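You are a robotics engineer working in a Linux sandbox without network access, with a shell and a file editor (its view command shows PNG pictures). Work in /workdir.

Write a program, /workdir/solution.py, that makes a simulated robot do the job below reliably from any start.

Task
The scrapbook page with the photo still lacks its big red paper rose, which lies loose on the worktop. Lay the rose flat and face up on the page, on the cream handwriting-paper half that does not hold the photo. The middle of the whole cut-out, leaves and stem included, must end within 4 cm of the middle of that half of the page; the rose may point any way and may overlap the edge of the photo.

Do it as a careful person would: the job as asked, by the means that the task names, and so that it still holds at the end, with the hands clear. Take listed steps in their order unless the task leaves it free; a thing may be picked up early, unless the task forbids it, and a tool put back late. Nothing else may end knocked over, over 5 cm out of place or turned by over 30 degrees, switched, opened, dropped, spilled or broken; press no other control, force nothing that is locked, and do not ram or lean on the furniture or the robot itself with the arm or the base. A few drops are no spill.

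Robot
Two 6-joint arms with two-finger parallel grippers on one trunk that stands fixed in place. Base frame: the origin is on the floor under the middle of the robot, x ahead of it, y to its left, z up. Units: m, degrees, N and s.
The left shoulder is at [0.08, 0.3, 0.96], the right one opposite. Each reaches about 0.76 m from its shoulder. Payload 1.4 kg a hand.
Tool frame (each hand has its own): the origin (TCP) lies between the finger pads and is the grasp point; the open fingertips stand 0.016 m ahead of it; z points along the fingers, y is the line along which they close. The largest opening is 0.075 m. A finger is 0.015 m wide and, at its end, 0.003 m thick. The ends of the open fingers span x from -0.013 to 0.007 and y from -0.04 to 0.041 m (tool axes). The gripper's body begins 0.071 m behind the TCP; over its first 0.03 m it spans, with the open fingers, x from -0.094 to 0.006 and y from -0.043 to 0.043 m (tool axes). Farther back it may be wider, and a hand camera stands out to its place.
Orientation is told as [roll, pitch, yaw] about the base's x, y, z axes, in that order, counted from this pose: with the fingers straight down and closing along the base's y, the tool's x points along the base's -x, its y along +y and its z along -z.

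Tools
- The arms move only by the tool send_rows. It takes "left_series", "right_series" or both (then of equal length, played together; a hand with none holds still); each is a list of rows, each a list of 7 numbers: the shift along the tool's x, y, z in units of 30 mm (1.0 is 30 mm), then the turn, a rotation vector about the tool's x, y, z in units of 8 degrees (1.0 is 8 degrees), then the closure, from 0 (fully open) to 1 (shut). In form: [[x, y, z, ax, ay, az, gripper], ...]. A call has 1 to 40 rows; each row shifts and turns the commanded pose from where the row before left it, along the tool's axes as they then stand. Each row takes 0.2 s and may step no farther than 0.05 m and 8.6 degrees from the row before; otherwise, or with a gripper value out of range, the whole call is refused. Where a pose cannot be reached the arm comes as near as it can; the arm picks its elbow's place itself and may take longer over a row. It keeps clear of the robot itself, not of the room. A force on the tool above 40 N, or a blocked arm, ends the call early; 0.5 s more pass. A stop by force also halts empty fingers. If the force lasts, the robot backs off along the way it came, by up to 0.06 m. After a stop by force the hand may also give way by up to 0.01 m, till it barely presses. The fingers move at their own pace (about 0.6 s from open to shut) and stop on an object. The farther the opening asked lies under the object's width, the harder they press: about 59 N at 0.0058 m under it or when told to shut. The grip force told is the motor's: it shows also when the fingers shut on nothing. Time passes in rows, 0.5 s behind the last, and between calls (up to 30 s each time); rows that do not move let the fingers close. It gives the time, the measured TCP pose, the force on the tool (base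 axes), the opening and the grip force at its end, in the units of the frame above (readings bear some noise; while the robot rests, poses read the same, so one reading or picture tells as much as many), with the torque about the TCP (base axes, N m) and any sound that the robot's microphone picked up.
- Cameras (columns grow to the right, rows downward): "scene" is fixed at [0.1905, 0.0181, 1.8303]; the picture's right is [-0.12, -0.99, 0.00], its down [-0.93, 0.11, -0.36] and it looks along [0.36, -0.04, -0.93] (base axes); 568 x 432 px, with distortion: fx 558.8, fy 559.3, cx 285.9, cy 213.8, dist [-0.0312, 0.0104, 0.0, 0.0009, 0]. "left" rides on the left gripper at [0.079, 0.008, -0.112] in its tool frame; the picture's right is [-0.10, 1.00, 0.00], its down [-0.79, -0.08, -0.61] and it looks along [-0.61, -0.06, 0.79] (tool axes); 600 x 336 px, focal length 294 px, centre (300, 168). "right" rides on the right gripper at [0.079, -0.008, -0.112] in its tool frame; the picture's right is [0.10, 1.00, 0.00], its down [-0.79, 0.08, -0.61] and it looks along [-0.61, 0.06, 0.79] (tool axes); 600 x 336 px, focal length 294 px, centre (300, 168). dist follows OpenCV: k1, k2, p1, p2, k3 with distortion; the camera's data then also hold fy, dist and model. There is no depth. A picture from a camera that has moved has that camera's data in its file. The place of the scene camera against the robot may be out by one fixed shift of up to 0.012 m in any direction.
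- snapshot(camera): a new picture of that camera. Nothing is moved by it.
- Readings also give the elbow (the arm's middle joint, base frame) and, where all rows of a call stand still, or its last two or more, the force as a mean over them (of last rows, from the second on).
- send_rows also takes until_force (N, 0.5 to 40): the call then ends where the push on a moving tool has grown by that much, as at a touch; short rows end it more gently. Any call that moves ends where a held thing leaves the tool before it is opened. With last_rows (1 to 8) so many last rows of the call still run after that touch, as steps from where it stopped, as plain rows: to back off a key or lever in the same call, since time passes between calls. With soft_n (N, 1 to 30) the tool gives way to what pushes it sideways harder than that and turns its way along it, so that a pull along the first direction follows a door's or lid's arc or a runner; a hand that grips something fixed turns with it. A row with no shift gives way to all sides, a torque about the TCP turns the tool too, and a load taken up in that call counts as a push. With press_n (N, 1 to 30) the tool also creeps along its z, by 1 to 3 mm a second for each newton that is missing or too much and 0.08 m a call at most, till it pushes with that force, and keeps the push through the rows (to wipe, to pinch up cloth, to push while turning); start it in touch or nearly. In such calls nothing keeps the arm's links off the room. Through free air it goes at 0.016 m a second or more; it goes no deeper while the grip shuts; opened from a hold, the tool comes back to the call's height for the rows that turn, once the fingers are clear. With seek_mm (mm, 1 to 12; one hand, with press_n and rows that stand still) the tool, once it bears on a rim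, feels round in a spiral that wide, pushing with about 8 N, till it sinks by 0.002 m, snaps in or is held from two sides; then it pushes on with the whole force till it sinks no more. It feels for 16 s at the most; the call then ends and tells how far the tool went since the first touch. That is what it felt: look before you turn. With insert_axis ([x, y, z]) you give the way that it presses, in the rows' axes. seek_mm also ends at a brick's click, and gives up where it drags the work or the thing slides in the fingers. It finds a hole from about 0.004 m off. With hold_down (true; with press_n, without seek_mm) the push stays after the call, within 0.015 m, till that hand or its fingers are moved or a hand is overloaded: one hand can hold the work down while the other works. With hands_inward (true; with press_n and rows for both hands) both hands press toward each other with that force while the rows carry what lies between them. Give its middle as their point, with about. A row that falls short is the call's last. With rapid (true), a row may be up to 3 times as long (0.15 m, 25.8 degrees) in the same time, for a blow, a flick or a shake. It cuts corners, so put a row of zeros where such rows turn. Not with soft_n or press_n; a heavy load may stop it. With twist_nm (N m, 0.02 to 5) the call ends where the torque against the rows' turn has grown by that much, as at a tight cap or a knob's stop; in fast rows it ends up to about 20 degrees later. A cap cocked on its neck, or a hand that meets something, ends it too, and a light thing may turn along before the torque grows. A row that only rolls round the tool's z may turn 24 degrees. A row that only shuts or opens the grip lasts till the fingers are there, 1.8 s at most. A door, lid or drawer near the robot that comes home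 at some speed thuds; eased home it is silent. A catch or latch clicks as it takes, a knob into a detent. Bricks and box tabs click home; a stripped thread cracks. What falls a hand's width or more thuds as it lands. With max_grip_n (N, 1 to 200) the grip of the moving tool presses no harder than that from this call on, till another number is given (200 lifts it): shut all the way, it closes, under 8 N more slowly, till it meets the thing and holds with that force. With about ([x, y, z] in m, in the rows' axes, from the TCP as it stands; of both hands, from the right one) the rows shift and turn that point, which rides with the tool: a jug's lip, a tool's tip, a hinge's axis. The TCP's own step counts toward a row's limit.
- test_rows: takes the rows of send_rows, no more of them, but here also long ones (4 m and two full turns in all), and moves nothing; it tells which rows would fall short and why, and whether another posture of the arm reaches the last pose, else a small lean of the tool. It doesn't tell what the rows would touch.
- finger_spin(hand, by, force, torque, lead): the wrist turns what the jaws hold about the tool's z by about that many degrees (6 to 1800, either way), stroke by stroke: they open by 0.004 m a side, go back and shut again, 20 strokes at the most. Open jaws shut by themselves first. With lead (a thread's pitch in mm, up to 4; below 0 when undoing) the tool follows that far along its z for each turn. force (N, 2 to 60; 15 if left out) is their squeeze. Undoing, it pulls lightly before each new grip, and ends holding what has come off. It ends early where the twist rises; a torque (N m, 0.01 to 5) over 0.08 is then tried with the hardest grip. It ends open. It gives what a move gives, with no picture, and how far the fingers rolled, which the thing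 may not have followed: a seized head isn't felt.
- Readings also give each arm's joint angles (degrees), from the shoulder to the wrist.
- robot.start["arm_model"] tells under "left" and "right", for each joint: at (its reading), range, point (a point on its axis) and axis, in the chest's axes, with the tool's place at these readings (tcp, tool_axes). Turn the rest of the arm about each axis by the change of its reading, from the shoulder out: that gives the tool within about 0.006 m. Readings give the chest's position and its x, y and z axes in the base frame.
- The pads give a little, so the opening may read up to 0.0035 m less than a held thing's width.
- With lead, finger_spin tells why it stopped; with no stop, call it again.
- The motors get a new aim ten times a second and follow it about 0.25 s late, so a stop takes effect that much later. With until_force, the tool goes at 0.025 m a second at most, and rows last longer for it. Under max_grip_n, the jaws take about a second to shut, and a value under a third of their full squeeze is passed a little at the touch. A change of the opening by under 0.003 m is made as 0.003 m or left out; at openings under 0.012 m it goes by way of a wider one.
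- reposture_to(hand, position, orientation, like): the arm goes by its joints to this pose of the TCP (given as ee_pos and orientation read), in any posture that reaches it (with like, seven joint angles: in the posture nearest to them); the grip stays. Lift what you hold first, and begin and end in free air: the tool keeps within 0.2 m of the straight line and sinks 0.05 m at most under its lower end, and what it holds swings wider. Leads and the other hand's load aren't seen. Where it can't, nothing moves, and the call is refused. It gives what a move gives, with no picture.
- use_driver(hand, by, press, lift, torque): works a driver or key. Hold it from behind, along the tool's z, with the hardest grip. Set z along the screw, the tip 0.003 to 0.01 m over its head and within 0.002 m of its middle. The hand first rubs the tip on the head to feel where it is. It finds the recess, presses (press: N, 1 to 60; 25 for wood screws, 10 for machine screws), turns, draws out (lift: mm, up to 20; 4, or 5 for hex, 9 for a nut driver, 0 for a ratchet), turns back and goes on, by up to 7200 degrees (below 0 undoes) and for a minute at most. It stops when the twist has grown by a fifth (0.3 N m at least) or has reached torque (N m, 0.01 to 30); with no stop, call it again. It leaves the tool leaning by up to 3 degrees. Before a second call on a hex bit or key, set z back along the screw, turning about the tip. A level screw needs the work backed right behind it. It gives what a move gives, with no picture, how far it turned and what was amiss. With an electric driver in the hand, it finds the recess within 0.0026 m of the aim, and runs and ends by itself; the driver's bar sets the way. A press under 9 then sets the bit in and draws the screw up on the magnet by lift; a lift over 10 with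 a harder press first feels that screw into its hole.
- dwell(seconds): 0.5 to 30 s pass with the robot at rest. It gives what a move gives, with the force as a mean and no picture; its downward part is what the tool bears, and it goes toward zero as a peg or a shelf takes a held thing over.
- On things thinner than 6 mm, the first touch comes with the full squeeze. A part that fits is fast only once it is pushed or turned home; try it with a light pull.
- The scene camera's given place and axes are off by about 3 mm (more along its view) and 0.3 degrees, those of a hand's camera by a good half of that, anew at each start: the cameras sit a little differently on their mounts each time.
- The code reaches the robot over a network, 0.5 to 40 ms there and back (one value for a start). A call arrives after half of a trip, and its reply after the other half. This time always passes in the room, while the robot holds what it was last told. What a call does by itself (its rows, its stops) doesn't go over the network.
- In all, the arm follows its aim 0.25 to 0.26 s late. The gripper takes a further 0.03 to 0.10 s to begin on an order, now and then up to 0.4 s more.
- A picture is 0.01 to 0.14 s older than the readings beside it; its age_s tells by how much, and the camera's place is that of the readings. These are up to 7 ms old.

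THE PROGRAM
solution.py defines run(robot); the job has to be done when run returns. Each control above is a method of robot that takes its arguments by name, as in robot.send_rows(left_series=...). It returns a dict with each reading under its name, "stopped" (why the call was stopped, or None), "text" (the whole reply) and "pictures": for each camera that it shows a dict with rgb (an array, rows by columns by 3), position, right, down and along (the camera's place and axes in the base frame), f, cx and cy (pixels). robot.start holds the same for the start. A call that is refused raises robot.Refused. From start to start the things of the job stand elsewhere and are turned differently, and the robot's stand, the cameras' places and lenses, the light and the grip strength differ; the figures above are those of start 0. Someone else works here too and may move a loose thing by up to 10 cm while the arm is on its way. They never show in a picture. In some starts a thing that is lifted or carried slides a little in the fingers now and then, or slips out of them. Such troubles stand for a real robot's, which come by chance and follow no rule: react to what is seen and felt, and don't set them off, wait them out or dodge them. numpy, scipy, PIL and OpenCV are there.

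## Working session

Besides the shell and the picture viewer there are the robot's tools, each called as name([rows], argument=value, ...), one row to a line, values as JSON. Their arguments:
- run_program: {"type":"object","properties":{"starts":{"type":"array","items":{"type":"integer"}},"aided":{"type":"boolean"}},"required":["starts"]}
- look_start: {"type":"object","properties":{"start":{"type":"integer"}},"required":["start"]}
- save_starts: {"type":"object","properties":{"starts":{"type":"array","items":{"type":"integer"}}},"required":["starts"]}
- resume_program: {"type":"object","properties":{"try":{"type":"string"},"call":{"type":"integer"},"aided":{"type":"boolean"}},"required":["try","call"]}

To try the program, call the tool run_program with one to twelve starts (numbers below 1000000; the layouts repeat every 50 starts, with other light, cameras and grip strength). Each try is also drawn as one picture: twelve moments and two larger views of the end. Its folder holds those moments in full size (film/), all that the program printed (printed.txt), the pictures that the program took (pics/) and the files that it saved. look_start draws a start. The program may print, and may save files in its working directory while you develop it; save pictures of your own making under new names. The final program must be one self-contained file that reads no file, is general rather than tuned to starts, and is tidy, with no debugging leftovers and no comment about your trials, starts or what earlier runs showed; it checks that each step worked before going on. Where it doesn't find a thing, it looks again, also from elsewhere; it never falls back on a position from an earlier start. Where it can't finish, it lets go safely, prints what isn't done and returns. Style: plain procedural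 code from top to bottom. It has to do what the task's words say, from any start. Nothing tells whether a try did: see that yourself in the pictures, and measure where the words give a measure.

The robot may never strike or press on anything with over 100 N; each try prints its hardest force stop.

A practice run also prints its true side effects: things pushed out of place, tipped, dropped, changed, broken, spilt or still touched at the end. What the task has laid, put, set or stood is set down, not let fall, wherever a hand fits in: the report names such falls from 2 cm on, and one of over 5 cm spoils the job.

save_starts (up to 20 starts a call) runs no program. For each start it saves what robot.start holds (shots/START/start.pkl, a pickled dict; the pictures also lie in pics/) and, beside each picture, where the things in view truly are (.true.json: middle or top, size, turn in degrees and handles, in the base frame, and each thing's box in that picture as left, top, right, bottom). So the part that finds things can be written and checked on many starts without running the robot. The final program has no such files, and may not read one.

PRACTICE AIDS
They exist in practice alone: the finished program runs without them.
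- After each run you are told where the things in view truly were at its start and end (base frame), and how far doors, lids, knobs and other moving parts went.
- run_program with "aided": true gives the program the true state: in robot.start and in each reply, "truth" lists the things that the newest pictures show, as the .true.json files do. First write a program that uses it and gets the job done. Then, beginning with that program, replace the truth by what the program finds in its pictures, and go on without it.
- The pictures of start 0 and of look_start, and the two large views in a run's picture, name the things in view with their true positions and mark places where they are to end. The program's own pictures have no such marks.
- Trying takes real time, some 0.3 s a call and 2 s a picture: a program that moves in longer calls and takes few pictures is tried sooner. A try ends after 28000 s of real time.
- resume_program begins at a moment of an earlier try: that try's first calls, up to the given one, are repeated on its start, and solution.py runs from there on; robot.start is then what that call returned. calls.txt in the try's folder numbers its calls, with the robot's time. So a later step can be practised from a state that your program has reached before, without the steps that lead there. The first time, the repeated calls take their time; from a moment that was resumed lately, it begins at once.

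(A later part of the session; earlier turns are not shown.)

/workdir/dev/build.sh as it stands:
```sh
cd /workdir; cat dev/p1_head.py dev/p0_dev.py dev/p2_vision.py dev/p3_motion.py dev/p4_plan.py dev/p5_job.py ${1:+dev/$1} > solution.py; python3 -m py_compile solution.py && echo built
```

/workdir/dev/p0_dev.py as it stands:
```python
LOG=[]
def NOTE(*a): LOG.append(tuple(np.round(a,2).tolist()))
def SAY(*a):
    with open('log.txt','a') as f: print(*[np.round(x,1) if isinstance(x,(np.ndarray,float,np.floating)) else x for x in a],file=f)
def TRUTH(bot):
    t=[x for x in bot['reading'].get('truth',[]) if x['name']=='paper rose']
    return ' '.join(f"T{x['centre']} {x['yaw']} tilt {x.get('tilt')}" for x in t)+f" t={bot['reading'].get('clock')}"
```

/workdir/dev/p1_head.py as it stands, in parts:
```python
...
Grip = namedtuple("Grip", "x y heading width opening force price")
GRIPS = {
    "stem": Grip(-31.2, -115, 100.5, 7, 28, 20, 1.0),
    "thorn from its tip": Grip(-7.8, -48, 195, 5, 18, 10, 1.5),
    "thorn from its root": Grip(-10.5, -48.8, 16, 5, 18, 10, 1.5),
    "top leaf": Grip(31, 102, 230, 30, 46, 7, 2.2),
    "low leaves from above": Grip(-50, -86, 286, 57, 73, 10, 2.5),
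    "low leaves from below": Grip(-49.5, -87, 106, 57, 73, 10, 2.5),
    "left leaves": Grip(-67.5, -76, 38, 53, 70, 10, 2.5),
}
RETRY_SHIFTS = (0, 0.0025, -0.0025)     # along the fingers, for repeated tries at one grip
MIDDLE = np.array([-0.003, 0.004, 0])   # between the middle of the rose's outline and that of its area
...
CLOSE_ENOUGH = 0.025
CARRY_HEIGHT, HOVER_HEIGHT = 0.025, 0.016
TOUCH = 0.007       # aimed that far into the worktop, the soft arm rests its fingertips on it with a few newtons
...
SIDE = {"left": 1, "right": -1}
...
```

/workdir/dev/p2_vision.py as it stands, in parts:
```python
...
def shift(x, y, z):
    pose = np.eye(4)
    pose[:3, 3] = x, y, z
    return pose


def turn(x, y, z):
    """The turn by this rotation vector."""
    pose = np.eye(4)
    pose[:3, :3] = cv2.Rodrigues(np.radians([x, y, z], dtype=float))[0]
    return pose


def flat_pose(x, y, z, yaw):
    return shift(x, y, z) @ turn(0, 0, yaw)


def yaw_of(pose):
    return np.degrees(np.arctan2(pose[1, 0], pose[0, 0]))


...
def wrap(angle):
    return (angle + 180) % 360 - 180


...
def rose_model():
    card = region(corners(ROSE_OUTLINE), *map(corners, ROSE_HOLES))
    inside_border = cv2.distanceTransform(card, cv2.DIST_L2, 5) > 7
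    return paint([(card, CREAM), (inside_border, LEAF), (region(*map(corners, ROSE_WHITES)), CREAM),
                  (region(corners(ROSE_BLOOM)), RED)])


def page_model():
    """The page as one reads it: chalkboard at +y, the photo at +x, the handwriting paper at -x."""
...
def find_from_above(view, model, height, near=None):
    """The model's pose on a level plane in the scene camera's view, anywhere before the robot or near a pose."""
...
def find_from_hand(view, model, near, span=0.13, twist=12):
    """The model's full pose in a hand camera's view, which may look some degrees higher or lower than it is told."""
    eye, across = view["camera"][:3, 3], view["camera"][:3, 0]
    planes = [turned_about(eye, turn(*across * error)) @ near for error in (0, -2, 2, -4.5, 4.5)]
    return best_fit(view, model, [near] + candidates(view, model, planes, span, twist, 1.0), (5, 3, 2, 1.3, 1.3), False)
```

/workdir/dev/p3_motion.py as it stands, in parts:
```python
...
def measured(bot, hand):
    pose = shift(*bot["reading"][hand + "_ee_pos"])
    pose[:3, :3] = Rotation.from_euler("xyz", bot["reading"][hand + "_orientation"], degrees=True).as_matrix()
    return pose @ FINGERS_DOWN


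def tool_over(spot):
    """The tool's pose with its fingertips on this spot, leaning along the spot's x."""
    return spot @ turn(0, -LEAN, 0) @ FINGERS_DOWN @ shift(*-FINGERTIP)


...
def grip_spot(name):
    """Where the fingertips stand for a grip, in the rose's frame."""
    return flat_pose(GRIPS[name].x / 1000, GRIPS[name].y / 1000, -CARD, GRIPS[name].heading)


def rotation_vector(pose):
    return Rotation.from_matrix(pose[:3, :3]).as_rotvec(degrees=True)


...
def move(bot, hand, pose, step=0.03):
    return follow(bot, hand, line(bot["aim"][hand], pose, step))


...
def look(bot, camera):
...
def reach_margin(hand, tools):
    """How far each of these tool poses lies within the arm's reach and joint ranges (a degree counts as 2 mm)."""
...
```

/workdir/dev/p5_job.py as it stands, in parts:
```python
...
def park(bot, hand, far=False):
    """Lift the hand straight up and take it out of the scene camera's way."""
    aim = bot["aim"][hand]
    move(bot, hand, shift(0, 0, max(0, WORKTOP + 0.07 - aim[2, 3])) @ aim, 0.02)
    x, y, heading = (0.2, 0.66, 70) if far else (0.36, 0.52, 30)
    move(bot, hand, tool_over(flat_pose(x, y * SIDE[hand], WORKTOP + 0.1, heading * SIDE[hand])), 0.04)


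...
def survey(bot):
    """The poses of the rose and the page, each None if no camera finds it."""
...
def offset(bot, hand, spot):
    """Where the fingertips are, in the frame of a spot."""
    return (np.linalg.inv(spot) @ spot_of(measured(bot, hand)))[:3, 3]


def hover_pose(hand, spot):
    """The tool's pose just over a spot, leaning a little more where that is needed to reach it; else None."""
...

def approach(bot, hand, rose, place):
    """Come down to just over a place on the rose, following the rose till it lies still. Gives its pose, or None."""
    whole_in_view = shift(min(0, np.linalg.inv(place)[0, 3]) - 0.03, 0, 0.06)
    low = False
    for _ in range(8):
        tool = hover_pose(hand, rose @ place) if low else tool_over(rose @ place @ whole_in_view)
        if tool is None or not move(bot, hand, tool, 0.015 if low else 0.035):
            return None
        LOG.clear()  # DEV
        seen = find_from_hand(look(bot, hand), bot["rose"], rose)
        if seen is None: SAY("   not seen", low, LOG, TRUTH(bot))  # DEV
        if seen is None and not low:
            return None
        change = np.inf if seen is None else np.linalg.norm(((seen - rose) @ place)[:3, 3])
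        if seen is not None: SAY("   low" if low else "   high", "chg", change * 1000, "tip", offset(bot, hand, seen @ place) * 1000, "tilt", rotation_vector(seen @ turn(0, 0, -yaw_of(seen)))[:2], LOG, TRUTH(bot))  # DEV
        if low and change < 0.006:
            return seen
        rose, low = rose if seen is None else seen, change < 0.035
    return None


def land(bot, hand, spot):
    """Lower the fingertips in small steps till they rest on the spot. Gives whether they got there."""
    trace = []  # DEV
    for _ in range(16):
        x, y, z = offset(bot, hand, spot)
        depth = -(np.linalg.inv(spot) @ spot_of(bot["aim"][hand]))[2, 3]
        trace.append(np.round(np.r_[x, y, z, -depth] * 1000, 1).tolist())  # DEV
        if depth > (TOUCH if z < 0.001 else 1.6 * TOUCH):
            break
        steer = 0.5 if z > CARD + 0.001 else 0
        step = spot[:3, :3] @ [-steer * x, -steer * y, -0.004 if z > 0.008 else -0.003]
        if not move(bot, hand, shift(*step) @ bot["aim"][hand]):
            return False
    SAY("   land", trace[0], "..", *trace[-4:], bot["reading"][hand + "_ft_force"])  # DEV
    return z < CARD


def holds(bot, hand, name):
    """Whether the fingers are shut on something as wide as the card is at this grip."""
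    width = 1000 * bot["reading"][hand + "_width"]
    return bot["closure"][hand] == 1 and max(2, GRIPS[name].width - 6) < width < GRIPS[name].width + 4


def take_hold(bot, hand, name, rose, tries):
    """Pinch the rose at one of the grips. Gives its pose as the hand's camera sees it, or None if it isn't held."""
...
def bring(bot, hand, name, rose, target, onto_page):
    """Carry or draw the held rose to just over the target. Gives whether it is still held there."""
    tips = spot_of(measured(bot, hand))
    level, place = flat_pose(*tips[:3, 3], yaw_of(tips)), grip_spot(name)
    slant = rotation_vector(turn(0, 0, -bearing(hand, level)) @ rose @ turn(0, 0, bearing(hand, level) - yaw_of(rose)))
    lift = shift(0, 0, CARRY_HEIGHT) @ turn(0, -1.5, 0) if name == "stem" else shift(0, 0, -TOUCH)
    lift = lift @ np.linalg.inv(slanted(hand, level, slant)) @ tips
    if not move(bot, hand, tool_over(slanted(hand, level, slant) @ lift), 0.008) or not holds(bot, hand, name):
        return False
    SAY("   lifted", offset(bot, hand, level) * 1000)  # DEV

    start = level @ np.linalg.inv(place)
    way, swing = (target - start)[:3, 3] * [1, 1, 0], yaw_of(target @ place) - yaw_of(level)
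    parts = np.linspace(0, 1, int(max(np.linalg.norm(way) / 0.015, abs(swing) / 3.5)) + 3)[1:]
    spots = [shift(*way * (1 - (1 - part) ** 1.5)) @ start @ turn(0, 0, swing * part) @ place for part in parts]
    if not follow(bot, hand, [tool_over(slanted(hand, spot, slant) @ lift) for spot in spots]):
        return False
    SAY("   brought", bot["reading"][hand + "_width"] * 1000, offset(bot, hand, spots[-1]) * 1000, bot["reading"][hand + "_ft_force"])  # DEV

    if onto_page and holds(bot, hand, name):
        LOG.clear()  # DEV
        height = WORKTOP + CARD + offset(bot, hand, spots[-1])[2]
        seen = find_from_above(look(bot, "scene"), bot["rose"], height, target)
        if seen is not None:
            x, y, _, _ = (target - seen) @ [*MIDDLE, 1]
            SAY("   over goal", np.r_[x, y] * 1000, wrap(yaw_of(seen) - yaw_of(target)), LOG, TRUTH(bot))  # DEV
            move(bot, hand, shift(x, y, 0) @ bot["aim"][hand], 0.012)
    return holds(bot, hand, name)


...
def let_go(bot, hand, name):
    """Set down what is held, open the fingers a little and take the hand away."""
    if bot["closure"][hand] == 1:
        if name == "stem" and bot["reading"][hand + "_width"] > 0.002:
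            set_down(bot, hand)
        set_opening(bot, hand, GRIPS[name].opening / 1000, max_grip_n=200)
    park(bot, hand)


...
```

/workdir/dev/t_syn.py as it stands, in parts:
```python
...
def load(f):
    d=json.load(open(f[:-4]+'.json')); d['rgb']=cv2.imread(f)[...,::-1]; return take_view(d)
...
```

```bash
cd /workdir; for d in runs/013* runs/012* ; do echo "=== $d"; grep -E "DO|closed|in rose|RESULT|after" $d/log.txt | sed -E 's/ +/ /g; s/tilt 0 t=[0-9.]*//; s/T\[[^]]*\]/T/; s/target.*\]/tgt/' | tr '\n' ' ' | sed 's/DO/\nDO/g' | cut -c1-200; echo; done; grep -n "def take_hold" -A32 runs/013_start26/solution.py | head -60
```

```text
=== runs/013_start26

DO side196 0 4.2 margin 92.1  closed 24.9 [1. 2.8 4.2]  in rose [68.6 55. -0.2] 194.9 T 169.0  RESULT side196 False 0.0  after T 169.0  tgt 140.0 
DO side77 0 4.5 margin 89.0  closed 0.0 [7. 1. 4.1] RESULT side77 False 0.0  after T 169.0  tgt 175.0 
DO thorn 10 6.5 margin 103.5  closed 4.2 [ 2.3 -0.5 -0.2]  in rose [-13.5 -47.9 -3.8] 206.4 T 169.0  RESULT thorn False 0.0  after T 169.0  tgt 140.0 
DO thorn -10 6.5 margin 103.5  closed 5.3 [ 1.9 1. -0.1]  in rose [-13.9 -48.7 -3.9] 187.7 T 169.0  RESULT thorn True 4.5  after T 169.0  tgt 175.0 
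DO side196 0 5.5 margin 98.7  closed 53.5 [-5.3 -1.5 1.6]  in rose [60.5 53.9 -2.8] 195.6 T 169.0  RESULT side196 False 0.0  after T 169.0  tgt 140.0 
DO side77 0 4.5 margin 89.0  closed 0.0 [9.2 2.5 3.6] RESULT side77 False 0.0  after T 169.0  tgt 175.0 

=== runs/013_start33

DO wide38 0 27.7 margin 91.9  closed 53.4 [0.7 2.2 0.8]  in rose [-66.6 -76.2 -3.5] 38.5 T -11.0  RESULT wide38 True 53.4  after T -29.0  tgt -30.0 
DO thornf 10 -12.3 margin 98.1  closed 0.0 [ 7.2 -1.8 0.9] RESULT thornf False 0.0  after T -29.0  tgt -5.0 
DO thornf -10 -12.3 margin 98.1  closed 0.0 [5.7 6.9 4.1] RESULT thornf False 0.0  after T -29.0  tgt -30.0 
DO wide38 0 7.7 margin 68.8  closed 53.0 [ 2.2 0.7 -0. ]  in rose [ -80.7 -105.8 -2.4] 41.6 T -30.0  RESULT wide38 False 29.6  after T -41.0  tgt -70.0 
DO stem 16 56.8 margin 75.5  closed 7.0 [ 0.1 -1. -0.1]  in rose [ -29.2 -115.7 -3.5] 113.5 T -41.0  RESULT stem False 0.0  after T -41.0  tgt -80.0 
DO stem -16 56.8 margin 75.4  closed 0.0 [ 4.3 -0.8 6. ] RESULT stem False 0.0  after T -41.0  tgt -70.0 
DO wide114 0 72.8 margin 52.5  closed 55.8 [-1.3 -1.6 0.7]  in rose [-48. -85. -3.2] 113.6 T -41.0  RESULT wide114 True 55.4  after T -106.0  tgt -110.0 

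=== runs/013_start36

DO wide296 0 -27.7 margin 89.5  closed 54.6 [ 5. -0.6 0.2]  in rose [-48.1 -90.5 -4.6] 293.2 T 39.0  RESULT wide296 True 54.6  after T 56.0  tgt 55.0 
DO leaf245 0 -59.1 margin 47.7  closed 31.8 [ 0. -3.4 -0.1]  in rose [ 28.4 102.1 -4. ] 245.3 T 56.0  RESULT leaf245 False 0.0  after T 56.0  tgt 35.0 
DO leaf290 0 -12.1 margin 73.4  closed 0.0 [ 5.9 -4.3 4.2] RESULT leaf290 False 0.0  after T 56.0  tgt 55.0 
DO stemf 0 -26.1 margin 127.3 RESULT stemf False 27.9  after T 56.0  tgt 35.0 
DO wide296 0 -10.1 margin 104.4  closed 0.3 [3.9 1. 8.3] RESULT wide296 False 0.3  after T 56.0  tgt 55.0 
DO leaf245 0 -59.1 margin 47.7  closed 32.0 [ 0.3 -3.5 -0. ]  in rose [ 28.1 102.1 -4.1] 245.6 T 56.0  RESULT leaf245 False 0.0  after T 56.0  tgt 35.0 
DO leaf290 0 -12.1 margin 73.4  closed 0.0 [ 6.5 -3.3 4.4] RESULT leaf290 False 0.0  after T 56.0  tgt 55.0 

=== runs/012_start18

DO neck10 -18.7  closed 30.6 [ 0.5 -4.1 1.4]  in rose [22.3 92.5 -1.8] 256.8 T 84.0  RESULT neck10 False 0.0  after T 84.0  tgt 115.0 
DO par6 -46.2  closed 30.0 [ 0.6 -0.3 -1. ]  in rose [ 29.8 101.7 -4.6] 230.2 T 84.0  RESULT par6 True 30.0  after T 112.0  tgt 115.0 
DO neck6 10.3  closed 0.0 [-5. 1.2 -1.4]  in rose [ 35.4 132.2 -4.5] 251.8 T 118.0  RESULT neck6 False 0.0  after T 118.0  tgt 65.0 
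DO par20 -11.5  closed 27.9 [-5.3 2.1 -2.1]  in rose [ 35.5 109.9 -4.9] 230.8 T 118.0  RESULT par20 False 8.9  after T 118.0  tgt 65.0 
DO neckL10 38.3  closed 0.0 [ 7. -4.7 3.1]  in rose [25.2 80.7 -0.4] 281.1 T 118.0  RESULT neckL10 False 0.0  after T 118.0  tgt 65.0 
DO neck20 16.3  closed 32.5 [-7.3 0.4 -0.2]  in rose [29.9 99.9 -3.5] 257.2 T 118.0  RESULT neck20 False 0.0  after T 118.0  tgt 65.0 

=== runs/012_start24

DO neck10 -26.1  closed 29.7 [-0.7 -4.9 3.1]  in rose [23.2 94.2 -0.3] 258.7 T 76.0  RESULT neck10 False 0.0  after T 76.0  tgt 115.0 
DO par6 -54.1  closed 30.2 [ 0.8 0.1 -0.2]  in rose [ 30. 100.6 -4.2] 230.7 T 76.0  RESULT par6 False 5.9  after T 76.0  tgt 115.0 
DO neck6 -26.1  closed 34.7 [ 3.4 -5.1 1.5]  in rose [21.7 89.9 -1.8] 258.0 T 76.0  RESULT neck6 False 0.0  after T 76.0  tgt 115.0 
DO par20 -54.1  closed 29.7 [ 0.6 0.6 -0.3]  in rose [ 30.3 100.6 -4. ] 230.6 T 76.0  RESULT par20 True 29.7  after T 112.0  tgt 115.0 
DO neckL10 32.5  closed 0.0 [ 9.8 -1.7 4.2]  in rose [28.4 79.9 0.5] 280.3 T 113.0  RESULT neckL10 False 0.0  after T 113.0  tgt 65.0 
DO neck20 10.8  closed 0.0 [7.3 0.8 3.4]  in rose [26.7 85.4 0.2] 257.7 T 113.0  RESULT neck20 False 0.0  after T 113.0  tgt 65.0 

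=== runs/012_start32

DO neck10 -38.3  closed 12.6 [-0. -1.6 3.3]  in rose [25.7 93.3 -0.9] 258.1 T 65.0  RESULT neck10 False 0.0  after T 65.0  tgt 115.0 
DO par6 -64.4  closed 29.9 [-0.7 0. -2.2]  in rose [ 31.7 103.7 -5.6] 230.2 T 65.0  RESULT par6 True 29.9  after T 114.0  tgt 115.0 
DO neck6 12.1  closed 8.5 [ 8. -2. 3.]  in rose [24.7 85.1 -0.8] 257.7 T 114.0  RESULT neck6 False 0.0  after T 114.0  tgt 65.0 
DO par20 -16.0  closed 29.6 [ 1.9 1.4 -1.5]  in rose [ 29.2 100.8 -5.7] 230.9 T 113.0  RESULT par20 True 29.6  after T 65.0  tgt 65.0 
DO neckL10 -15.2  closed 0.0 [ 7.3 -1.1 2.2]  in rose [27.6 82.3 -1.3] 279.9 T 65.0  RESULT neckL10 False 0.0  after T 65.0  tgt 115.0 
DO neck20 -37.2  closed 15.3 [ 4.2 -2.5 2.3]  in rose [25.3 89.2 -1.6] 257.9 T 65.0  RESULT neck20 False 0.0  after T 65.0  tgt 115.0 

527:def take_hold(bot, hand, rose, name, skew):
528-    """Pinch the rose at one of the grips. Gives whether it is held."""
529-    grip, place = GRIPS[name], grip_spot(name) @ turn(0, 0, skew)
530-    bot["closure"][hand] = 1 - grip.opening / 1000 / FULL_OPENING
531-    rose = approach(bot, hand, rose, place)
532-    if rose is None:
533-        return False
534-    bot["tilt"] = rose  # DEV
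535-    touch_down(bot, hand, rose @ place, True)
536-    width = 1000 * set_opening(bot, hand, 0, max_grip_n=grip.force)
537-    SAY("   closed", width, offset(bot, hand, rose @ place) * 1000)  # DEV
538-    return 0.5 * grip.width < width < grip.width + 5
539-
540-
541-def still_held(bot, hand, name):
542-    return 1000 * bot["reading"][hand + "_width"] > 0.5 * GRIPS[name].width
543-
544-
545-def bring(bot, hand, name, target, onto_page):
546-    """Carry or draw the held rose to the target and set it down. Gives whether it stayed in the fingers."""
547-    place = grip_spot(name)
548-    spot = spot_of(measured(bot, hand))
549-    level = flat_pose(*spot[:3, 3], yaw_of(spot))
550-    tilt = np.linalg.inv(level) @ spot
551-    height = CARRY_HEIGHT if name == "stem" else DRAW_HEIGHT
552-    raised = shift(0, 0, height) @ turn(0, -2 if name == "stem" else 0, 0) @ tilt
553-    start = level @ np.linalg.inv(place)
554-    way = (target - start)[:3, 3] * [1, 1, 0]
555-    swing = yaw_of(target @ place) - yaw_of(level)
556-    move(bot, hand, tool_over(level @ raised), 0.008)
557-    rise = height - offset(bot, hand, level)[2]
558-    SAY("   lifted", offset(bot, hand, level) * 1000)  # DEV
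559-    parts = np.linspace(0, 1, int(max(np.linalg.norm(way) / 0.015, abs(swing) / 3.5)) + 3)[1:]
```

```bash
cd /workdir; export OMP_NUM_THREADS=1 OPENBLAS_NUM_THREADS=1; sh dev/build.sh; python3 - <<'EOF'
import numpy as np, solution as S
for lean in (0,10,20,30,40,50):
    S.LEAN=lean
    row=[]
    for x in np.arange(0.36,0.73,0.04):
        hs=np.arange(-180,180,5)
        m=S.reach_margin('right',np.array([S.tool_over(S.flat_pose(x,-0.3,0.9,h)) for h in hs]))
        ok=hs[m>0.003]
        row.append(f"{x:.2f}:{ok.max() if len(ok) else '-'}")
    print(lean,' '.join(row))
import pickle
s=pickle.load(open('shots/0/start.pkl','rb'))
for j in s['arm_model']['right']['joints'] if 'joints' in s['arm_model']['right'] else s['arm_model']['right'].items(): print(j)
EOF
python3 - <<'EOF'
import cv2
im=[cv2.imread(f'/workdir/runs/016_start2/pics/{n}') for n in sorted(__import__('os').listdir('/workdir/runs/016_start2/pics')) if n.endswith('right.png')]
print(len(im))
import numpy as np
out=np.vstack([cv2.resize(im[i][60:250,130:470],None,fx=3,fy=3,interpolation=cv2.INTER_CUBIC) for i in (4,5)])
cv2.imwrite('/workdir/dev/v.png',out)
EOF
```

```text
built
0 0.36:120 0.40:120 0.44:120 0.48:120 0.52:120 0.56:120 0.60:- 0.64:- 0.68:- 0.72:-
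10 0.36:115 0.40:115 0.44:115 0.48:115 0.52:115 0.56:- 0.60:- 0.64:- 0.68:- 0.72:-
20 0.36:110 0.40:110 0.44:110 0.48:110 0.52:95 0.56:70 0.60:- 0.64:- 0.68:- 0.72:-
30 0.36:100 0.40:105 0.44:105 0.48:100 0.52:90 0.56:75 0.60:55 0.64:15 0.68:- 0.72:-
40 0.36:95 0.40:95 0.44:95 0.48:90 0.52:85 0.56:80 0.60:65 0.64:50 0.68:20 0.72:-
50 0.36:85 0.40:85 0.44:90 0.48:85 0.52:85 0.56:75 0.60:70 0.64:60 0.68:45 0.72:25
('at', [0.29, 8.05, 0.0, 118.37, 53.64, 90.3, -0.25])
('range', [[-148.0, 173.0], [-88.0, 118.0], [0.0, 0.0], [2.0, 175.0], [-88.0, 88.0], [2.0, 178.0], [-118.0, 118.0]])
('point', [[0.06, -0.3, -0.0409], [0.08, -0.2999, 0.0], [0.08, -0.2999, 0.0], [0.117, -0.2997, 0.2614], [0.3497, -0.2985, 0.1642], [0.3892, -0.2983, 0.0902], [0.3496, -0.2987, 0.0549]])
('axis', [[0.0, 0.0, 1.0], [-0.005, 1.0, 0.0], [0.0, 0.0, 0.0], [-0.005, 1.0, 0.0], [-0.005, 1.0, 0.0], [-1.0, -0.005, 0.0011], [-0.001, -0.0053, -1.0]])
('slides', [False, False, False, False, False, False, False])
('tcp', [0.3055, -0.2998, -0.076])
('tool_axes', [[-1.0, -0.0094, 0.0011], [-0.0095, 0.9999, -0.0053], [-0.001, -0.0053, -1.0]])
33
```

View /workdir/dev/v.png

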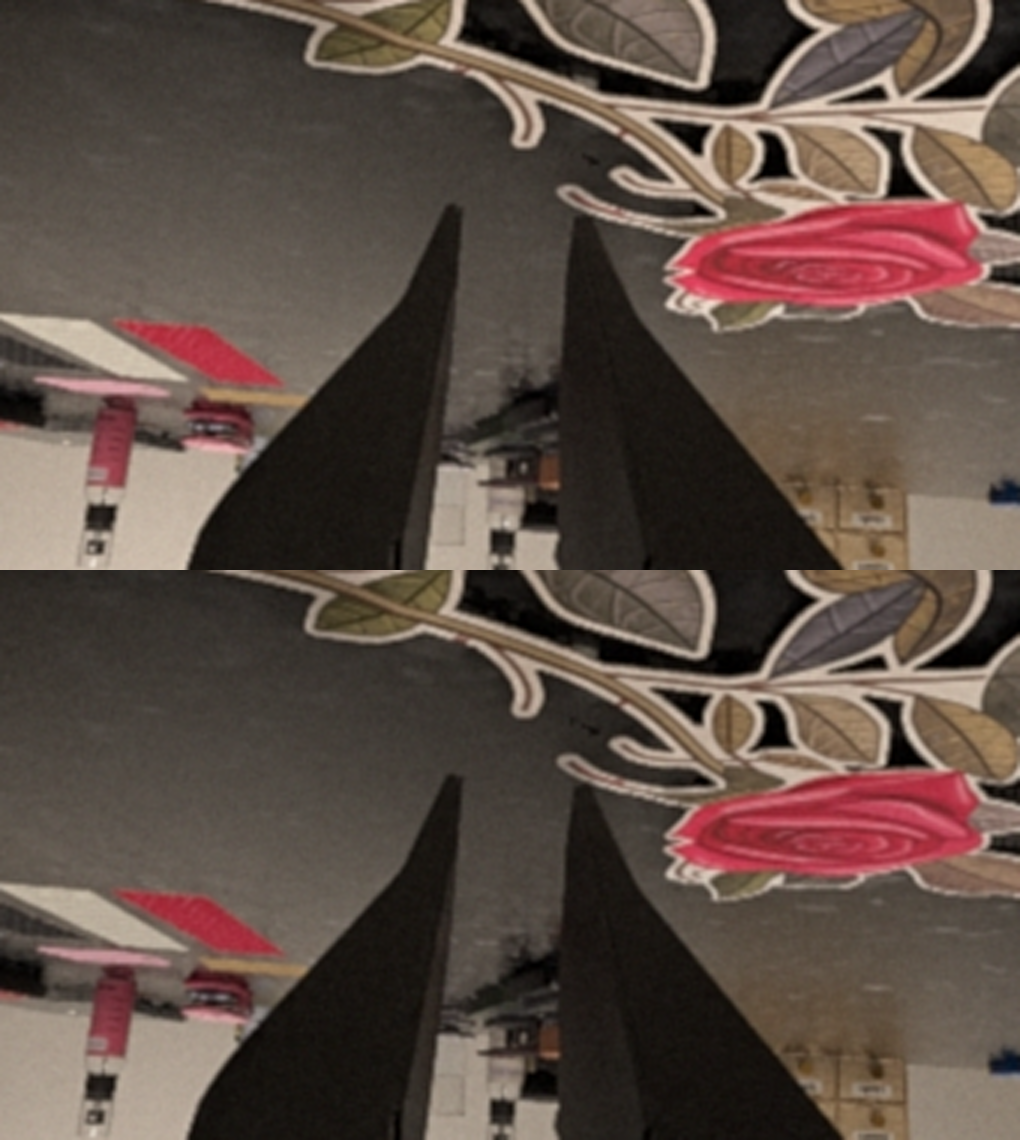

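```bash
cd /workdir; export OMP_NUM_THREADS=1 OPENBLAS_NUM_THREADS=1; python3 - <<'EOF'
import numpy as np, solution as S, json
for lean in (0,5):
  S.LEAN=lean
  for y in (-0.2,-0.3):
    row=[]
    for x in np.arange(0.42,0.6,0.02):
        hs=np.arange(-180,180,5)
        m=S.reach_margin('right',np.array([S.tool_over(S.flat_pose(x,y,0.9,h)) for h in hs]))
        ok=hs[m>0.003]
        row.append(f"{x:.2f}:{len(ok)*5}({abs(ok).min() if len(ok) else '-'})")
    print(lean,y,' '.join(row))
out=[]
for s in range(40):
    t=json.load(open(f'shots/{s}/pics/000_scene.true.json'))['things']
    r=[x for x in t if x['name']=='paper rose'][0]; p=[x for x in t if x['name']=='scrapbook page'][0]
    out.append(f"{s}:{r['centre'][0]:.2f},{r['centre'][1]:.2f},{r['yaw']:.0f}|{p['centre'][0]:.2f},{p['centre'][1]:.2f}")
print('  '.join(out))
EOF
```

```text
0 -0.2 0.42:245(0) 0.44:245(0) 0.46:245(0) 0.48:245(0) 0.50:140(40) 0.52:90(65) 0.54:40(90) 0.56:0(-) 0.58:0(-)
0 -0.3 0.42:245(0) 0.44:245(0) 0.46:245(0) 0.48:245(0) 0.50:190(30) 0.52:120(65) 0.54:70(90) 0.56:20(115) 0.58:0(-)
5 -0.2 0.42:245(0) 0.44:245(0) 0.46:240(0) 0.48:240(0) 0.50:240(0) 0.52:145(40) 0.54:0(-) 0.56:0(-) 0.58:0(-)
5 -0.3 0.42:245(0) 0.44:245(0) 0.46:245(0) 0.48:245(0) 0.50:245(0) 0.52:245(0) 0.54:70(85) 0.56:0(-) 0.58:0(-)
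0:0.62,-0.23,-83|0.57,0.10  1:0.57,-0.35,95|0.57,0.05  2:0.54,-0.24,-16|0.57,0.10  3:0.50,-0.39,81|0.57,0.05  4:0.50,-0.26,117|0.52,0.05  5:0.56,-0.32,33|0.57,0.05  6:0.55,-0.36,109|0.57,0.05  7:0.47,-0.38,-110|0.52,0.00  8:0.56,-0.33,-84|0.57,0.05  9:0.52,-0.29,140|0.52,0.05  10:0.58,-0.32,167|0.62,0.05  11:0.52,-0.34,178|0.52,0.00  12:0.53,-0.30,-50|0.52,0.05  13:0.53,-0.19,109|0.57,0.10  14:0.65,-0.22,-107|0.62,0.10  15:0.64,-0.25,-89|0.62,0.00  16:0.50,-0.27,34|0.52,0.05  17:0.54,-0.41,171|0.57,0.00  18:0.59,-0.32,83|0.62,0.05  19:0.59,-0.26,-25|0.62,0.10  20:0.60,-0.36,-116|0.57,0.00  21:0.53,-0.37,-95|0.57,0.05  22:0.58,-0.26,52|0.57,0.10  23:0.52,-0.29,130|0.57,0.05  24:0.53,-0.26,76|0.57,0.10  25:0.53,-0.21,-153|0.47,0.15  26:0.56,-0.33,168|0.62,0.05  27:0.52,-0.31,-105|0.57,0.05  28:0.59,-0.26,131|0.62,0.10  29:0.62,-0.37,-37|0.62,0.05  30:0.59,-0.30,108|0.62,0.05  31:0.63,-0.41,24|0.62,0.00  32:0.61,-0.28,63|0.57,0.05  33:0.51,-0.35,-9|0.57,0.05  34:0.53,-0.32,146|0.57,0.05  35:0.52,-0.29,89|0.57,0.00  36:0.47,-0.23,38|0.52,0.10  37:0.62,-0.37,37|0.62,0.05  38:0.62,-0.30,-114|0.57,0.05  39:0.53,-0.30,-141|0.57,0.05
```

```bash
cd /workdir; python3 - <<'EOF'
p=open('dev/p1_head.py').read()
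a=p.index('GRIPS = {'); b=p.index('RETRY_SHIFTS =')
p=p[:a]+'''GRIPS = {
    "stem": Grip(-31.2, -115, 100.5, 7, 28, 20, 1.0),
    "stem from above": Grip(-31.7, -112, 280.5, 7, 26, 20, 1.5),
    "left leaves": Grip(-67.5, -76, 38, 53, 70, 15, 2.0),
    "top leaf": Grip(31, 102, 230, 30, 46, 15, 2.0),
    "thorn from its tip": Grip(-9, -48.3, 195, 5, 18, 15, 3.5),
    "thorn from its root": Grip(-12, -49.2, 16, 5, 18, 15, 3.5),
}
'''+p[b:]
p=p.replace("CARRY_HEIGHT, HOVER_HEIGHT = 0.025, 0.016","CARRY_HEIGHT, TURN_HEIGHT, HOVER_HEIGHT = 0.025, 0.014, 0.016")
open('dev/p1_head.py','w').write(p)
p=open('dev/p5_job.py').read()
a=p.index('def approach'); b=p.index('def land')
p=p[:a]+'''def approach(bot, hand, rose, place):
    """Come down to just over a place on the rose, following the rose till it lies still. Gives its pose, or None."""
    behind = max(0, -np.linalg.inv(place)[0, 3])
    high_view = shift(-behind - 0.03, 0, 0.06)
    low_view = shift(*max(0, behind - 0.05) * np.array([-1, 0, 0.2]))
    low = False
    for _ in range(8):
        tool = hover_pose(hand, rose @ place @ low_view) if low else tool_over(rose @ place @ high_view)
        if tool is None or not move(bot, hand, tool, 0.015 if low else 0.035):
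            return None
        LOG.clear()  # DEV
        seen = find_from_hand(look(bot, hand), bot["rose"], rose)
        if seen is None: SAY("   not seen", low, LOG, TRUTH(bot))  # DEV
        if seen is None and not low:
            return None
        change = np.inf if seen is None else np.linalg.norm(((seen - rose) @ place)[:3, 3])
        if seen is not None: SAY("   low" if low else "   high", "chg", change * 1000, "tip", offset(bot, hand, seen @ place) * 1000, "tilt", rotation_vector(seen @ turn(0, 0, -yaw_of(seen)))[:2], LOG, TRUTH(bot))  # DEV
        if low and change < 0.006:
            tool = hover_pose(hand, seen @ place)
            return seen if tool is not None and move(bot, hand, tool, 0.015) else None
        rose, low = rose if seen is None else seen, change < 0.035
    return None


'''+p[b:]
p=p.replace('''    lift = shift(0, 0, CARRY_HEIGHT) @ turn(0, -1.5, 0) if name == "stem" else shift(0, 0, -TOUCH)
''','''    against_droop = turn(0, -1.5 * np.sign(np.linalg.inv(place)[0, 3]), 0)
    lift = shift(0, 0, CARRY_HEIGHT if name == "stem" else TURN_HEIGHT) @ against_droop
''')
p=p.replace('''        if name == "stem" and bot["reading"][hand + "_width"] > 0.002:
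            set_down''','''        if holds(bot, hand, name):
            set_down''')
p=p.replace('''    SAY("   brought", bot''','''    look(bot, hand) if bot.get("aided") else 0  # DEV
    SAY("   brought", TRUTH(bot), bot''')
open('dev/p5_job.py','w').write(p)
EOF
cat > dev/ex5.py <<'EOF'
SA,TT,TR,LL,TL='stem from above','thorn from its tip','thorn from its root','left leaves','top leaf'
PLAN={52:[(SA,90),(TL,160),(TL,75),(SA,10),(LL,-60),(LL,15),(SA,50)],
      -16:[(LL,15),(SA,80),(TL,150),(TL,190),(TL,80),(SA,10),(LL,-50)],
      95:[(TL,160),(TL,70),(SA,10),(LL,-70),(LL,10),(SA,90),(TL,195)]}
def run(robot):
    bot = {"robot": robot, "reading": robot.start, "closure": dict.fromkeys(SIDE, 0.0),
           "rose": rose_model(), "page": page_model(), "aided":True}
    bot["aim"] = {hand: measured(bot, hand) for hand in SIDE}
    hand='right'; park(bot,hand); park(bot,'left')
    rose,page=survey(bot)
    for name,yaw in PLAN[min(PLAN,key=lambda k:abs(wrap(k-yaw_of(rose))))]:
        m=reach_margin(hand,tool_over(rose@grip_spot(name)))*1000
        SAY('DO',name,yaw_of(rose@grip_spot(name)),'margin',m)
        if m<-30: continue
        target=page@flat_pose(0.37,-0.03,0.003,0); target=flat_pose(*target[:3,3],yaw)
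        r=take_hold(bot,hand,name,rose,0)
        ok=r is not None and bring(bot,hand,name,r,target,False)
        SAY('RESULT',name,r is not None,ok,bot['reading']['right_width']*1000)
        let_go(bot,hand,name)
        rose=find_from_above(look(bot,'scene'),bot['rose'],0.904); SAY('   after',TRUTH(bot),'target',target[:2,3]*1000,yaw_of(target))
EOF
sh dev/build.sh ex5.py
cat > dev/show.sh <<'EOF'
for d in runs/$1*; do echo "=== $d"; grep -E "${2:-DO|land|closed|RESULT|after|!!!|not seen|brought|FAILED|DONE}" $d/log.txt | sed -E 's/land \[[^]]*\] \.\. \[[^]]*\] \[[^]]*\] \[[^]]*\]/land/; s/ +/ /g; s/ t=[0-9.]*//; s/the commanded pose.*//; s/\[ /[/g' | cut -c1-${3:-140}; done
EOF
```

```text
built
```

run_program(starts=[1,2,22], aided=true)

```text
start 1: the program ran to its end; ended at 246 s after 214 calls; force stops 0; side effects: none; picture: runs/019_start1/film.png
truly, at the start (base frame, m): paper rose middle [0.566, -0.35, 0.903], turned 95.0 degrees; scrapbook page middle [0.57, 0.05, 0.9], turned -90.0 degrees; park photo middle [0.522, 0.008, 0.901], turned -90.0 degrees; top middle drawer unit drawer middle [0.627, 0.05, 0.779], slid to 0.0 (shut 0.0, open 0.475); top right drawer unit drawer middle [0.627, -0.55, 0.779], slid to 0.0 (shut 0.0, open 0.475)
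truly, at the end (base frame, m): paper rose middle [0.54, -0.324, 0.903], turned -165.0 degrees; scrapbook page middle [0.57, 0.05, 0.9], turned -90.0 degrees; top right drawer unit drawer middle [0.627, -0.55, 0.779], slid to 0.0 (shut 0.0, open 0.475); top left drawer unit drawer middle [0.627, 0.65, 0.779], slid to 0.0 (shut 0.0, open 0.475)
truly, parts that move: top middle drawer unit drawer slides from 0 (shut) to 475 (open) mm: 0 at the start, 0 to 0 on the way, 0 at the end; top right drawer unit drawer slides from 0 (shut) to 475 (open) mm: 0 at the start, 0 to 0 on the way, 0 at the end; top left drawer unit drawer slides from 0 (shut) to 475 (open) mm: 0 at the start, 0 to 0 on the way, 0 at the end; second right drawer unit drawer slides from 0 (shut) to 475 (open) mm: 0 at the start, 0 to 0 on the way, 0 at the end; second middle drawer unit drawer slides from 0 (shut) to 475 (open) mm: 0 at the start, 0 to 0 on the way, 0 at the end; border punch lever turns from 0 (shut) to 14 (open) degrees: -0 at the start, -0 to -0 on the way, -0 at the end

start 2: the program ran to its end; ended at 237 s after 211 calls; force stops 0; side effects: none; picture: runs/019_start2/film.png
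truly, at the start (base frame, m): paper rose middle [0.539, -0.241, 0.903], turned -16.0 degrees; scrapbook page middle [0.57, 0.1, 0.9], turned -90.0 degrees; park photo middle [0.522, 0.058, 0.901], turned -90.0 degrees; foam square middle [0.683, 0.369, 0.901], turned -90.0 degrees; foam square middle [0.683, 0.381, 0.901], turned -90.0 degrees; foam square middle [0.683, 0.393, 0.901], turned -90.0 degrees; foam square middle [0.695, 0.331, 0.901], turned -90.0 degrees; foam square middle [0.683, 0.406, 0.901], turned -90.0 degrees; foam square middle [0.695, 0.344, 0.901], turned -90.0 degrees; top middle drawer unit drawer middle [0.627, 0.1, 0.779], slid to 0.0 (shut 0.0, open 0.475); top right drawer unit drawer middle [0.627, -0.5, 0.779], slid to 0.0 (shut 0.0, open 0.475); foam square middle [0.695, 0.356, 0.901], turned -90.0 degrees; foam square middle [0.695, 0.369, 0.901], turned -90.0 degrees; foam square middle [0.695, 0.381, 0.901], turned -90.0 degrees; foam square middle [0.695, 0.393, 0.901], turned -90.0 degrees; foam square middle [0.708, 0.307, 0.901], turned -90.0 degrees
truly, at the end (base frame, m): paper rose middle [0.532, -0.284, 0.903], turned -49.0 degrees; scrapbook page middle [0.57, 0.1, 0.9], turned -90.0 degrees; top right drawer unit drawer middle [0.627, -0.5, 0.779], slid to 0.0 (shut 0.0, open 0.475); foam square middle [0.683, 0.406, 0.901], turned -90.0 degrees; foam square middle [0.683, 0.393, 0.901], turned -90.0 degrees; foam square middle [0.683, 0.381, 0.901], turned -90.0 degrees; foam square middle [0.695, 0.406, 0.901], turned -90.0 degrees; foam square middle [0.683, 0.369, 0.901], turned -90.0 degrees; foam square middle [0.695, 0.393, 0.901], turned -90.0 degrees; foam square middle [0.695, 0.381, 0.901], turned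 -90.0 degrees; foam square middle [0.708, 0.406, 0.901], turned -90.0 degrees; foam square middle [0.695, 0.369, 0.901], turned -90.0 degrees; foam square middle [0.708, 0.393, 0.901], turned -90.0 degrees; foam square middle [0.695, 0.356, 0.901], turned -90.0 degrees; foam square middle [0.708, 0.381, 0.901], turned -90.0 degrees; foam square middle [0.695, 0.344, 0.901], turned -90.0 degrees
truly, parts that move: top middle drawer unit drawer slides from 0 (shut) to 475 (open) mm: 0 at the start, 0 to 0 on the way, 0 at the end; top right drawer unit drawer slides from 0 (shut) to 475 (open) mm: 0 at the start, 0 to 0 on the way, 0 at the end; second right drawer unit drawer slides from 0 (shut) to 475 (open) mm: 0 at the start, 0 to 0 on the way, 0 at the end

start 22: the program ran to its end; ended at 219 s after 193 calls; force stops 0; side effects: none; picture: runs/019_start22/film.png
truly, at the start (base frame, m): paper rose middle [0.58, -0.26, 0.903], turned 52.0 degrees; scrapbook page middle [0.57, 0.1, 0.9], turned -90.0 degrees; park photo middle [0.522, 0.058, 0.901], turned -90.0 degrees; foam square middle [0.683, 0.369, 0.901], turned -90.0 degrees; foam square middle [0.683, 0.381, 0.901], turned -90.0 degrees; foam square middle [0.683, 0.393, 0.901], turned -90.0 degrees; foam square middle [0.695, 0.331, 0.901], turned -90.0 degrees; foam square middle [0.683, 0.406, 0.901], turned -90.0 degrees; foam square middle [0.695, 0.344, 0.901], turned -90.0 degrees; top middle drawer unit drawer middle [0.627, 0.1, 0.779], slid to 0.0 (shut 0.0, open 0.475); foam square middle [0.695, 0.356, 0.901], turned -90.0 degrees; foam square middle [0.695, 0.369, 0.901], turned -90.0 degrees; top right drawer unit drawer middle [0.627, -0.5, 0.779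], slid to 0.0 (shut 0.0, open 0.475); foam square middle [0.695, 0.381, 0.901], turned -90.0 degrees; foam square middle [0.695, 0.393, 0.901], turned -90.0 degrees; foam square middle [0.708, 0.307, 0.901], turned -90.0 degrees
truly, at the end (base frame, m): paper rose middle [0.541, -0.279, 0.903], turned 49.0 degrees; scrapbook page middle [0.57, 0.1, 0.9], turned -90.0 degrees; foam square middle [0.683, 0.406, 0.901], turned -90.0 degrees; top right drawer unit drawer middle [0.627, -0.5, 0.779], slid to 0.0 (shut 0.0, open 0.475); foam square middle [0.683, 0.393, 0.901], turned -90.0 degrees; foam square middle [0.683, 0.381, 0.901], turned -90.0 degrees; foam square middle [0.695, 0.406, 0.901], turned -90.0 degrees; foam square middle [0.683, 0.369, 0.901], turned -90.0 degrees; foam square middle [0.695, 0.393, 0.901], turned -90.0 degrees; foam square middle [0.695, 0.381, 0.901], turned -90.0 degrees; foam square middle [0.708, 0.406, 0.901], turned -90.0 degrees; foam square middle [0.695, 0.369, 0.901], turned -90.0 degrees; foam square middle [0.708, 0.393, 0.901], turned -90.0 degrees; foam square middle [0.695, 0.356, 0.901], turned -90.0 degrees; foam square middle [0.708, 0.381, 0.901], turned -90.0 degrees; foam square middle [0.695, 0.344, 0.901], turned -90.0 degrees
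truly, parts that move: top middle drawer unit drawer slides from 0 (shut) to 475 (open) mm: 0 at the start, 0 to 0 on the way, 0 at the end; top right drawer unit drawer slides from 0 (shut) to 475 (open) mm: 0 at the start, 0 to 0 on the way, 0 at the end; second right drawer unit drawer slides from 0 (shut) to 475 (open) mm: 0 at the start, 0 to 0 on the way, 0 at the end
A move ended early: stopped in row 18 (right hand): the held thing left the tool; the commanded pose is now the measured one
A move ended early: stopped in row 16 (right hand): the held thing left the tool; the commanded pose is now the measured one
```

```bash
cd /workdir; sh dev/show.sh 019 'DO|closed|RESULT|after|!!!|not seen|brought'
```

```text
=== runs/019_start1
DO top leaf -34.7 margin 89.6
 closed 30.2 [1.1 -1. -0.4]
 brought T[0.542, -0.317, 0.923] 159.0 tilt 3 29.7 [-1.1 0.8 15. ] [-1.8, 1.3, 0.1]
RESULT top leaf True True 29.7
 after T[0.544, -0.317, 0.903] 160.0 tilt 0 target [543.5 -316.2] 160.0
DO top leaf 29.7 margin 113.1
 closed 30.0 [0.7 1.3 -0.2]
 brought T[0.537, -0.318, 0.912] 69.0 tilt 1 30.0 [-0.7 -1.7 14.4] [-5.9, -4.5, -1.3]
RESULT top leaf True True 30.0
 after T[0.541, -0.316, 0.903] 69.0 tilt 0 target [543.5 -316.2] 70.0
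DO stem from above -10.5 margin 50.8
 closed 6.4 [0.8 -0.4 -0. ]
 brought T[0.543, -0.318, 0.911] 10.0 tilt 2 6.4 [2.1 1.4 7.4] [8.5, -1.9, 0.2]
RESULT stem from above True True 6.4
 after T[0.544, -0.318, 0.903] 10.0 tilt 0 target [543.5 -316.2] 10.0
DO left leaves 48.0 margin 76.8
 closed 53.5 [0.1 1.9 0.2]
 brought T[0.541, -0.316, 0.915] -69.0 tilt 1 53.5 [-0.9 -1.3 15.1] [-4.1, -2.7, -1.5]
RESULT left leaves True True 53.5
 after T[0.546, -0.316, 0.903] -69.0 tilt 0 target [543.5 -316.2] -70.0
DO left leaves -30.9 margin 86.7
 closed 53.5 [2.1 2. 0.2]
 brought T[0.541, -0.317, 0.925] 10.0 tilt 3 53.2 [-1.4 1. 16.3] [-5.2, 4.7, -1.5]
RESULT left leaves True True 53.2
 after T[0.543, -0.319, 0.903] 10.0 tilt 0 target [543.5 -316.2] 10.0
DO stem from above -69.1 margin 76.0
 closed 6.4 [0.3 -0.7 -1.8]
 brought T[0.541, -0.323, 0.922] 90.0 tilt 1 6.4 [-1.2 -3.3 18.9] [-12.4, 1.4, -2.2]
RESULT stem from above True True 6.4
 after T[0.542, -0.322, 0.903] 90.0 tilt 0 target [543.5 -316.2] 90.0
DO top leaf -39.9 margin 88.3
 closed 30.0 [1.2 2.1 0.3]
 brought T[0.54, -0.324, 0.925] -165.0 tilt 2 30.0 [-4.1 1.7 17.7] [-9.0, 4.8, -1.8]
RESULT top leaf True True 30.0
 after T[0.54, -0.324, 0.903] -165.0 tilt 0 target [543.5 -316.2] -165.0
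=== runs/019_start2
DO left leaves 22.4 margin 77.7
 closed 53.0 [1.4 -0.2 -1. ]
 brought T[0.534, -0.287, 0.919] 15.0 tilt 2 53.0 [1. 1.3 15.7] [-2.2, 2.4, -0.8]
RESULT left leaves True True 53.0
 after T[0.536, -0.289, 0.903] 15.0 tilt 0 target [535.4 -285.2] 15.0
DO stem from above -64.2 margin 88.4
 closed 6.5 [2. -0.5 -0. ]
 brought T[0.532, -0.289, 0.921] 81.0 tilt 1 6.5 [-0.2 -2.5 19.2] [-12.6, 0.7, -2.3]
RESULT stem from above True True 6.5
 after T[0.533, -0.289, 0.903] 81.0 tilt 0 target [535.4 -285.2] 80.0
DO top leaf -49.3 margin 94.1
 closed 30.0 [1.4 -0.6 -1.1]
 brought T[0.536, -0.287, 0.914] 149.0 tilt 4 29.8 [-0.5 -0.2 13.7] [-4.0, 2.9, -1.7]
RESULT top leaf True True 29.8
 after T[0.541, -0.286, 0.903] 150.0 tilt 0 target [535.4 -285.2] 150.0
DO top leaf 20.3 margin 89.9
 closed 30.0 [2. 0.3 -1.2]
 brought T[0.535, -0.288, 0.915] -170.0 tilt 2 30.0 [0.6 -1. 17.5] [-6.4, 4.5, -1.4]
RESULT top leaf True True 30.0
 after T[0.535, -0.288, 0.903] -170.0 tilt 0 target [535.4 -285.2] -170.0
DO top leaf 60.1 margin 41.3
 closed 30.0 [0.8 -2.1 -0.8]
 brought T[0.533, -0.276, 0.919] 82.0 tilt 1 30.0 [-1. 1. 15.3] [-7.2, -4.9, -1.8]
RESULT top leaf True True 30.0
 after T[0.534, -0.275, 0.903] 82.0 tilt 0 target [535.4 -285.2] 80.0
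DO stem from above 2.5 margin 53.8
 closed 6.5 [1. -1.3 1. ]
 brought T[0.53, -0.285, 0.914] 13.0 tilt 3 6.5 [0.7 1.5 8.6] [5.1, -1.0, -0.1]
RESULT stem from above True True 6.5
 after T[0.532, -0.284, 0.903] 12.0 tilt 0 target [535.4 -285.2] 10.0
DO left leaves 50.2 margin 78.1
 closed 53.0 [-0.1 0.9 -0.1]
 brought T[0.53, -0.284, 0.92] -49.0 tilt 0 53.0 [-0.5 0.7 14.4] [-3.9, -1.6, -2.1]
RESULT left leaves True True 53.0
 after T[0.532, -0.284, 0.903] -49.0 tilt 0 target [535.4 -285.2] -50.0
=== runs/019_start22
DO stem from above -27.4 margin 38.8
 closed 6.4 [2.5 0.3 1.2]
 brought T[0.535, -0.279, 0.919] 89.0 tilt 3 6.4 [0.1 -0.6 11.2] [-7.7, 0.9, -3.1]
RESULT stem from above True True 6.4
 after T[0.54, -0.279, 0.903] 89.0 tilt 0 target [532.9 -279.8] 90.0
DO top leaf -41.3 margin 91.8
 closed 29.8 [0.4 0.9 -1.1]
!!! stopped stopped in row 18 (right hand): the held thing left the tool; 
RESULT top leaf True False 10.4
 after T[0.537, -0.283, 0.903] 134.0 tilt 0 target [532.9 -279.8] 160.0
DO top leaf 4.6 margin 67.6
 closed 29.8 [2.3 1. -0.8]
 brought T[0.528, -0.282, 0.915] 72.0 tilt 2 29.8 [-0.7 -1.8 14.3] [-5.6, -5.3, -2.2]
RESULT top leaf True True 29.8
 after T[0.53, -0.28, 0.903] 73.0 tilt 0 target [532.9 -279.8] 75.0
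DO stem from above -6.9 margin 68.3
 closed 6.4 [2.8 0.4 1.8]
 brought T[0.537, -0.283, 0.906] 9.0 tilt 1 6.4 [-1.2 -0.7 6.6] [-0.4, -0.9, -2.4]
RESULT stem from above True True 6.4
 after T[0.538, -0.282, 0.903] 9.0 tilt 0 target [532.9 -279.8] 10.0
DO left leaves 46.9 margin 88.3
 closed 53.6 [1.7 -0.6 -0.3]
!!! stopped stopped in row 16 (right hand): the held thing left the tool; 
RESULT left leaves True False 24.0
 after T[0.535, -0.285, 0.903] -31.0 tilt 0 target [532.9 -279.8] -60.0
DO left leaves 7.4 margin 65.0
 closed 53.6 [3.2 0.5 -1.1]
 brought T[0.535, -0.282, 0.915] 13.0 tilt 0 53.6 [1.1 2.1 15.3] [-5.4, 3.9, -1.5]
RESULT left leaves True True 53.6
 after T[0.539, -0.284, 0.903] 13.0 tilt 0 target [532.9 -279.8] 15.0
DO stem from above -66.5 margin 86.4
 closed 6.4 [0.4 -0.1 -1.6]
 brought T[0.538, -0.278, 0.925] 49.0 tilt 2 6.4 [-1.6 0.5 16.6] [-6.7, 0.2, -2.0]
RESULT stem from above True True 6.4
 after T[0.541, -0.279, 0.903] 49.0 tilt 0 target [532.9 -279.8] 50.0
```

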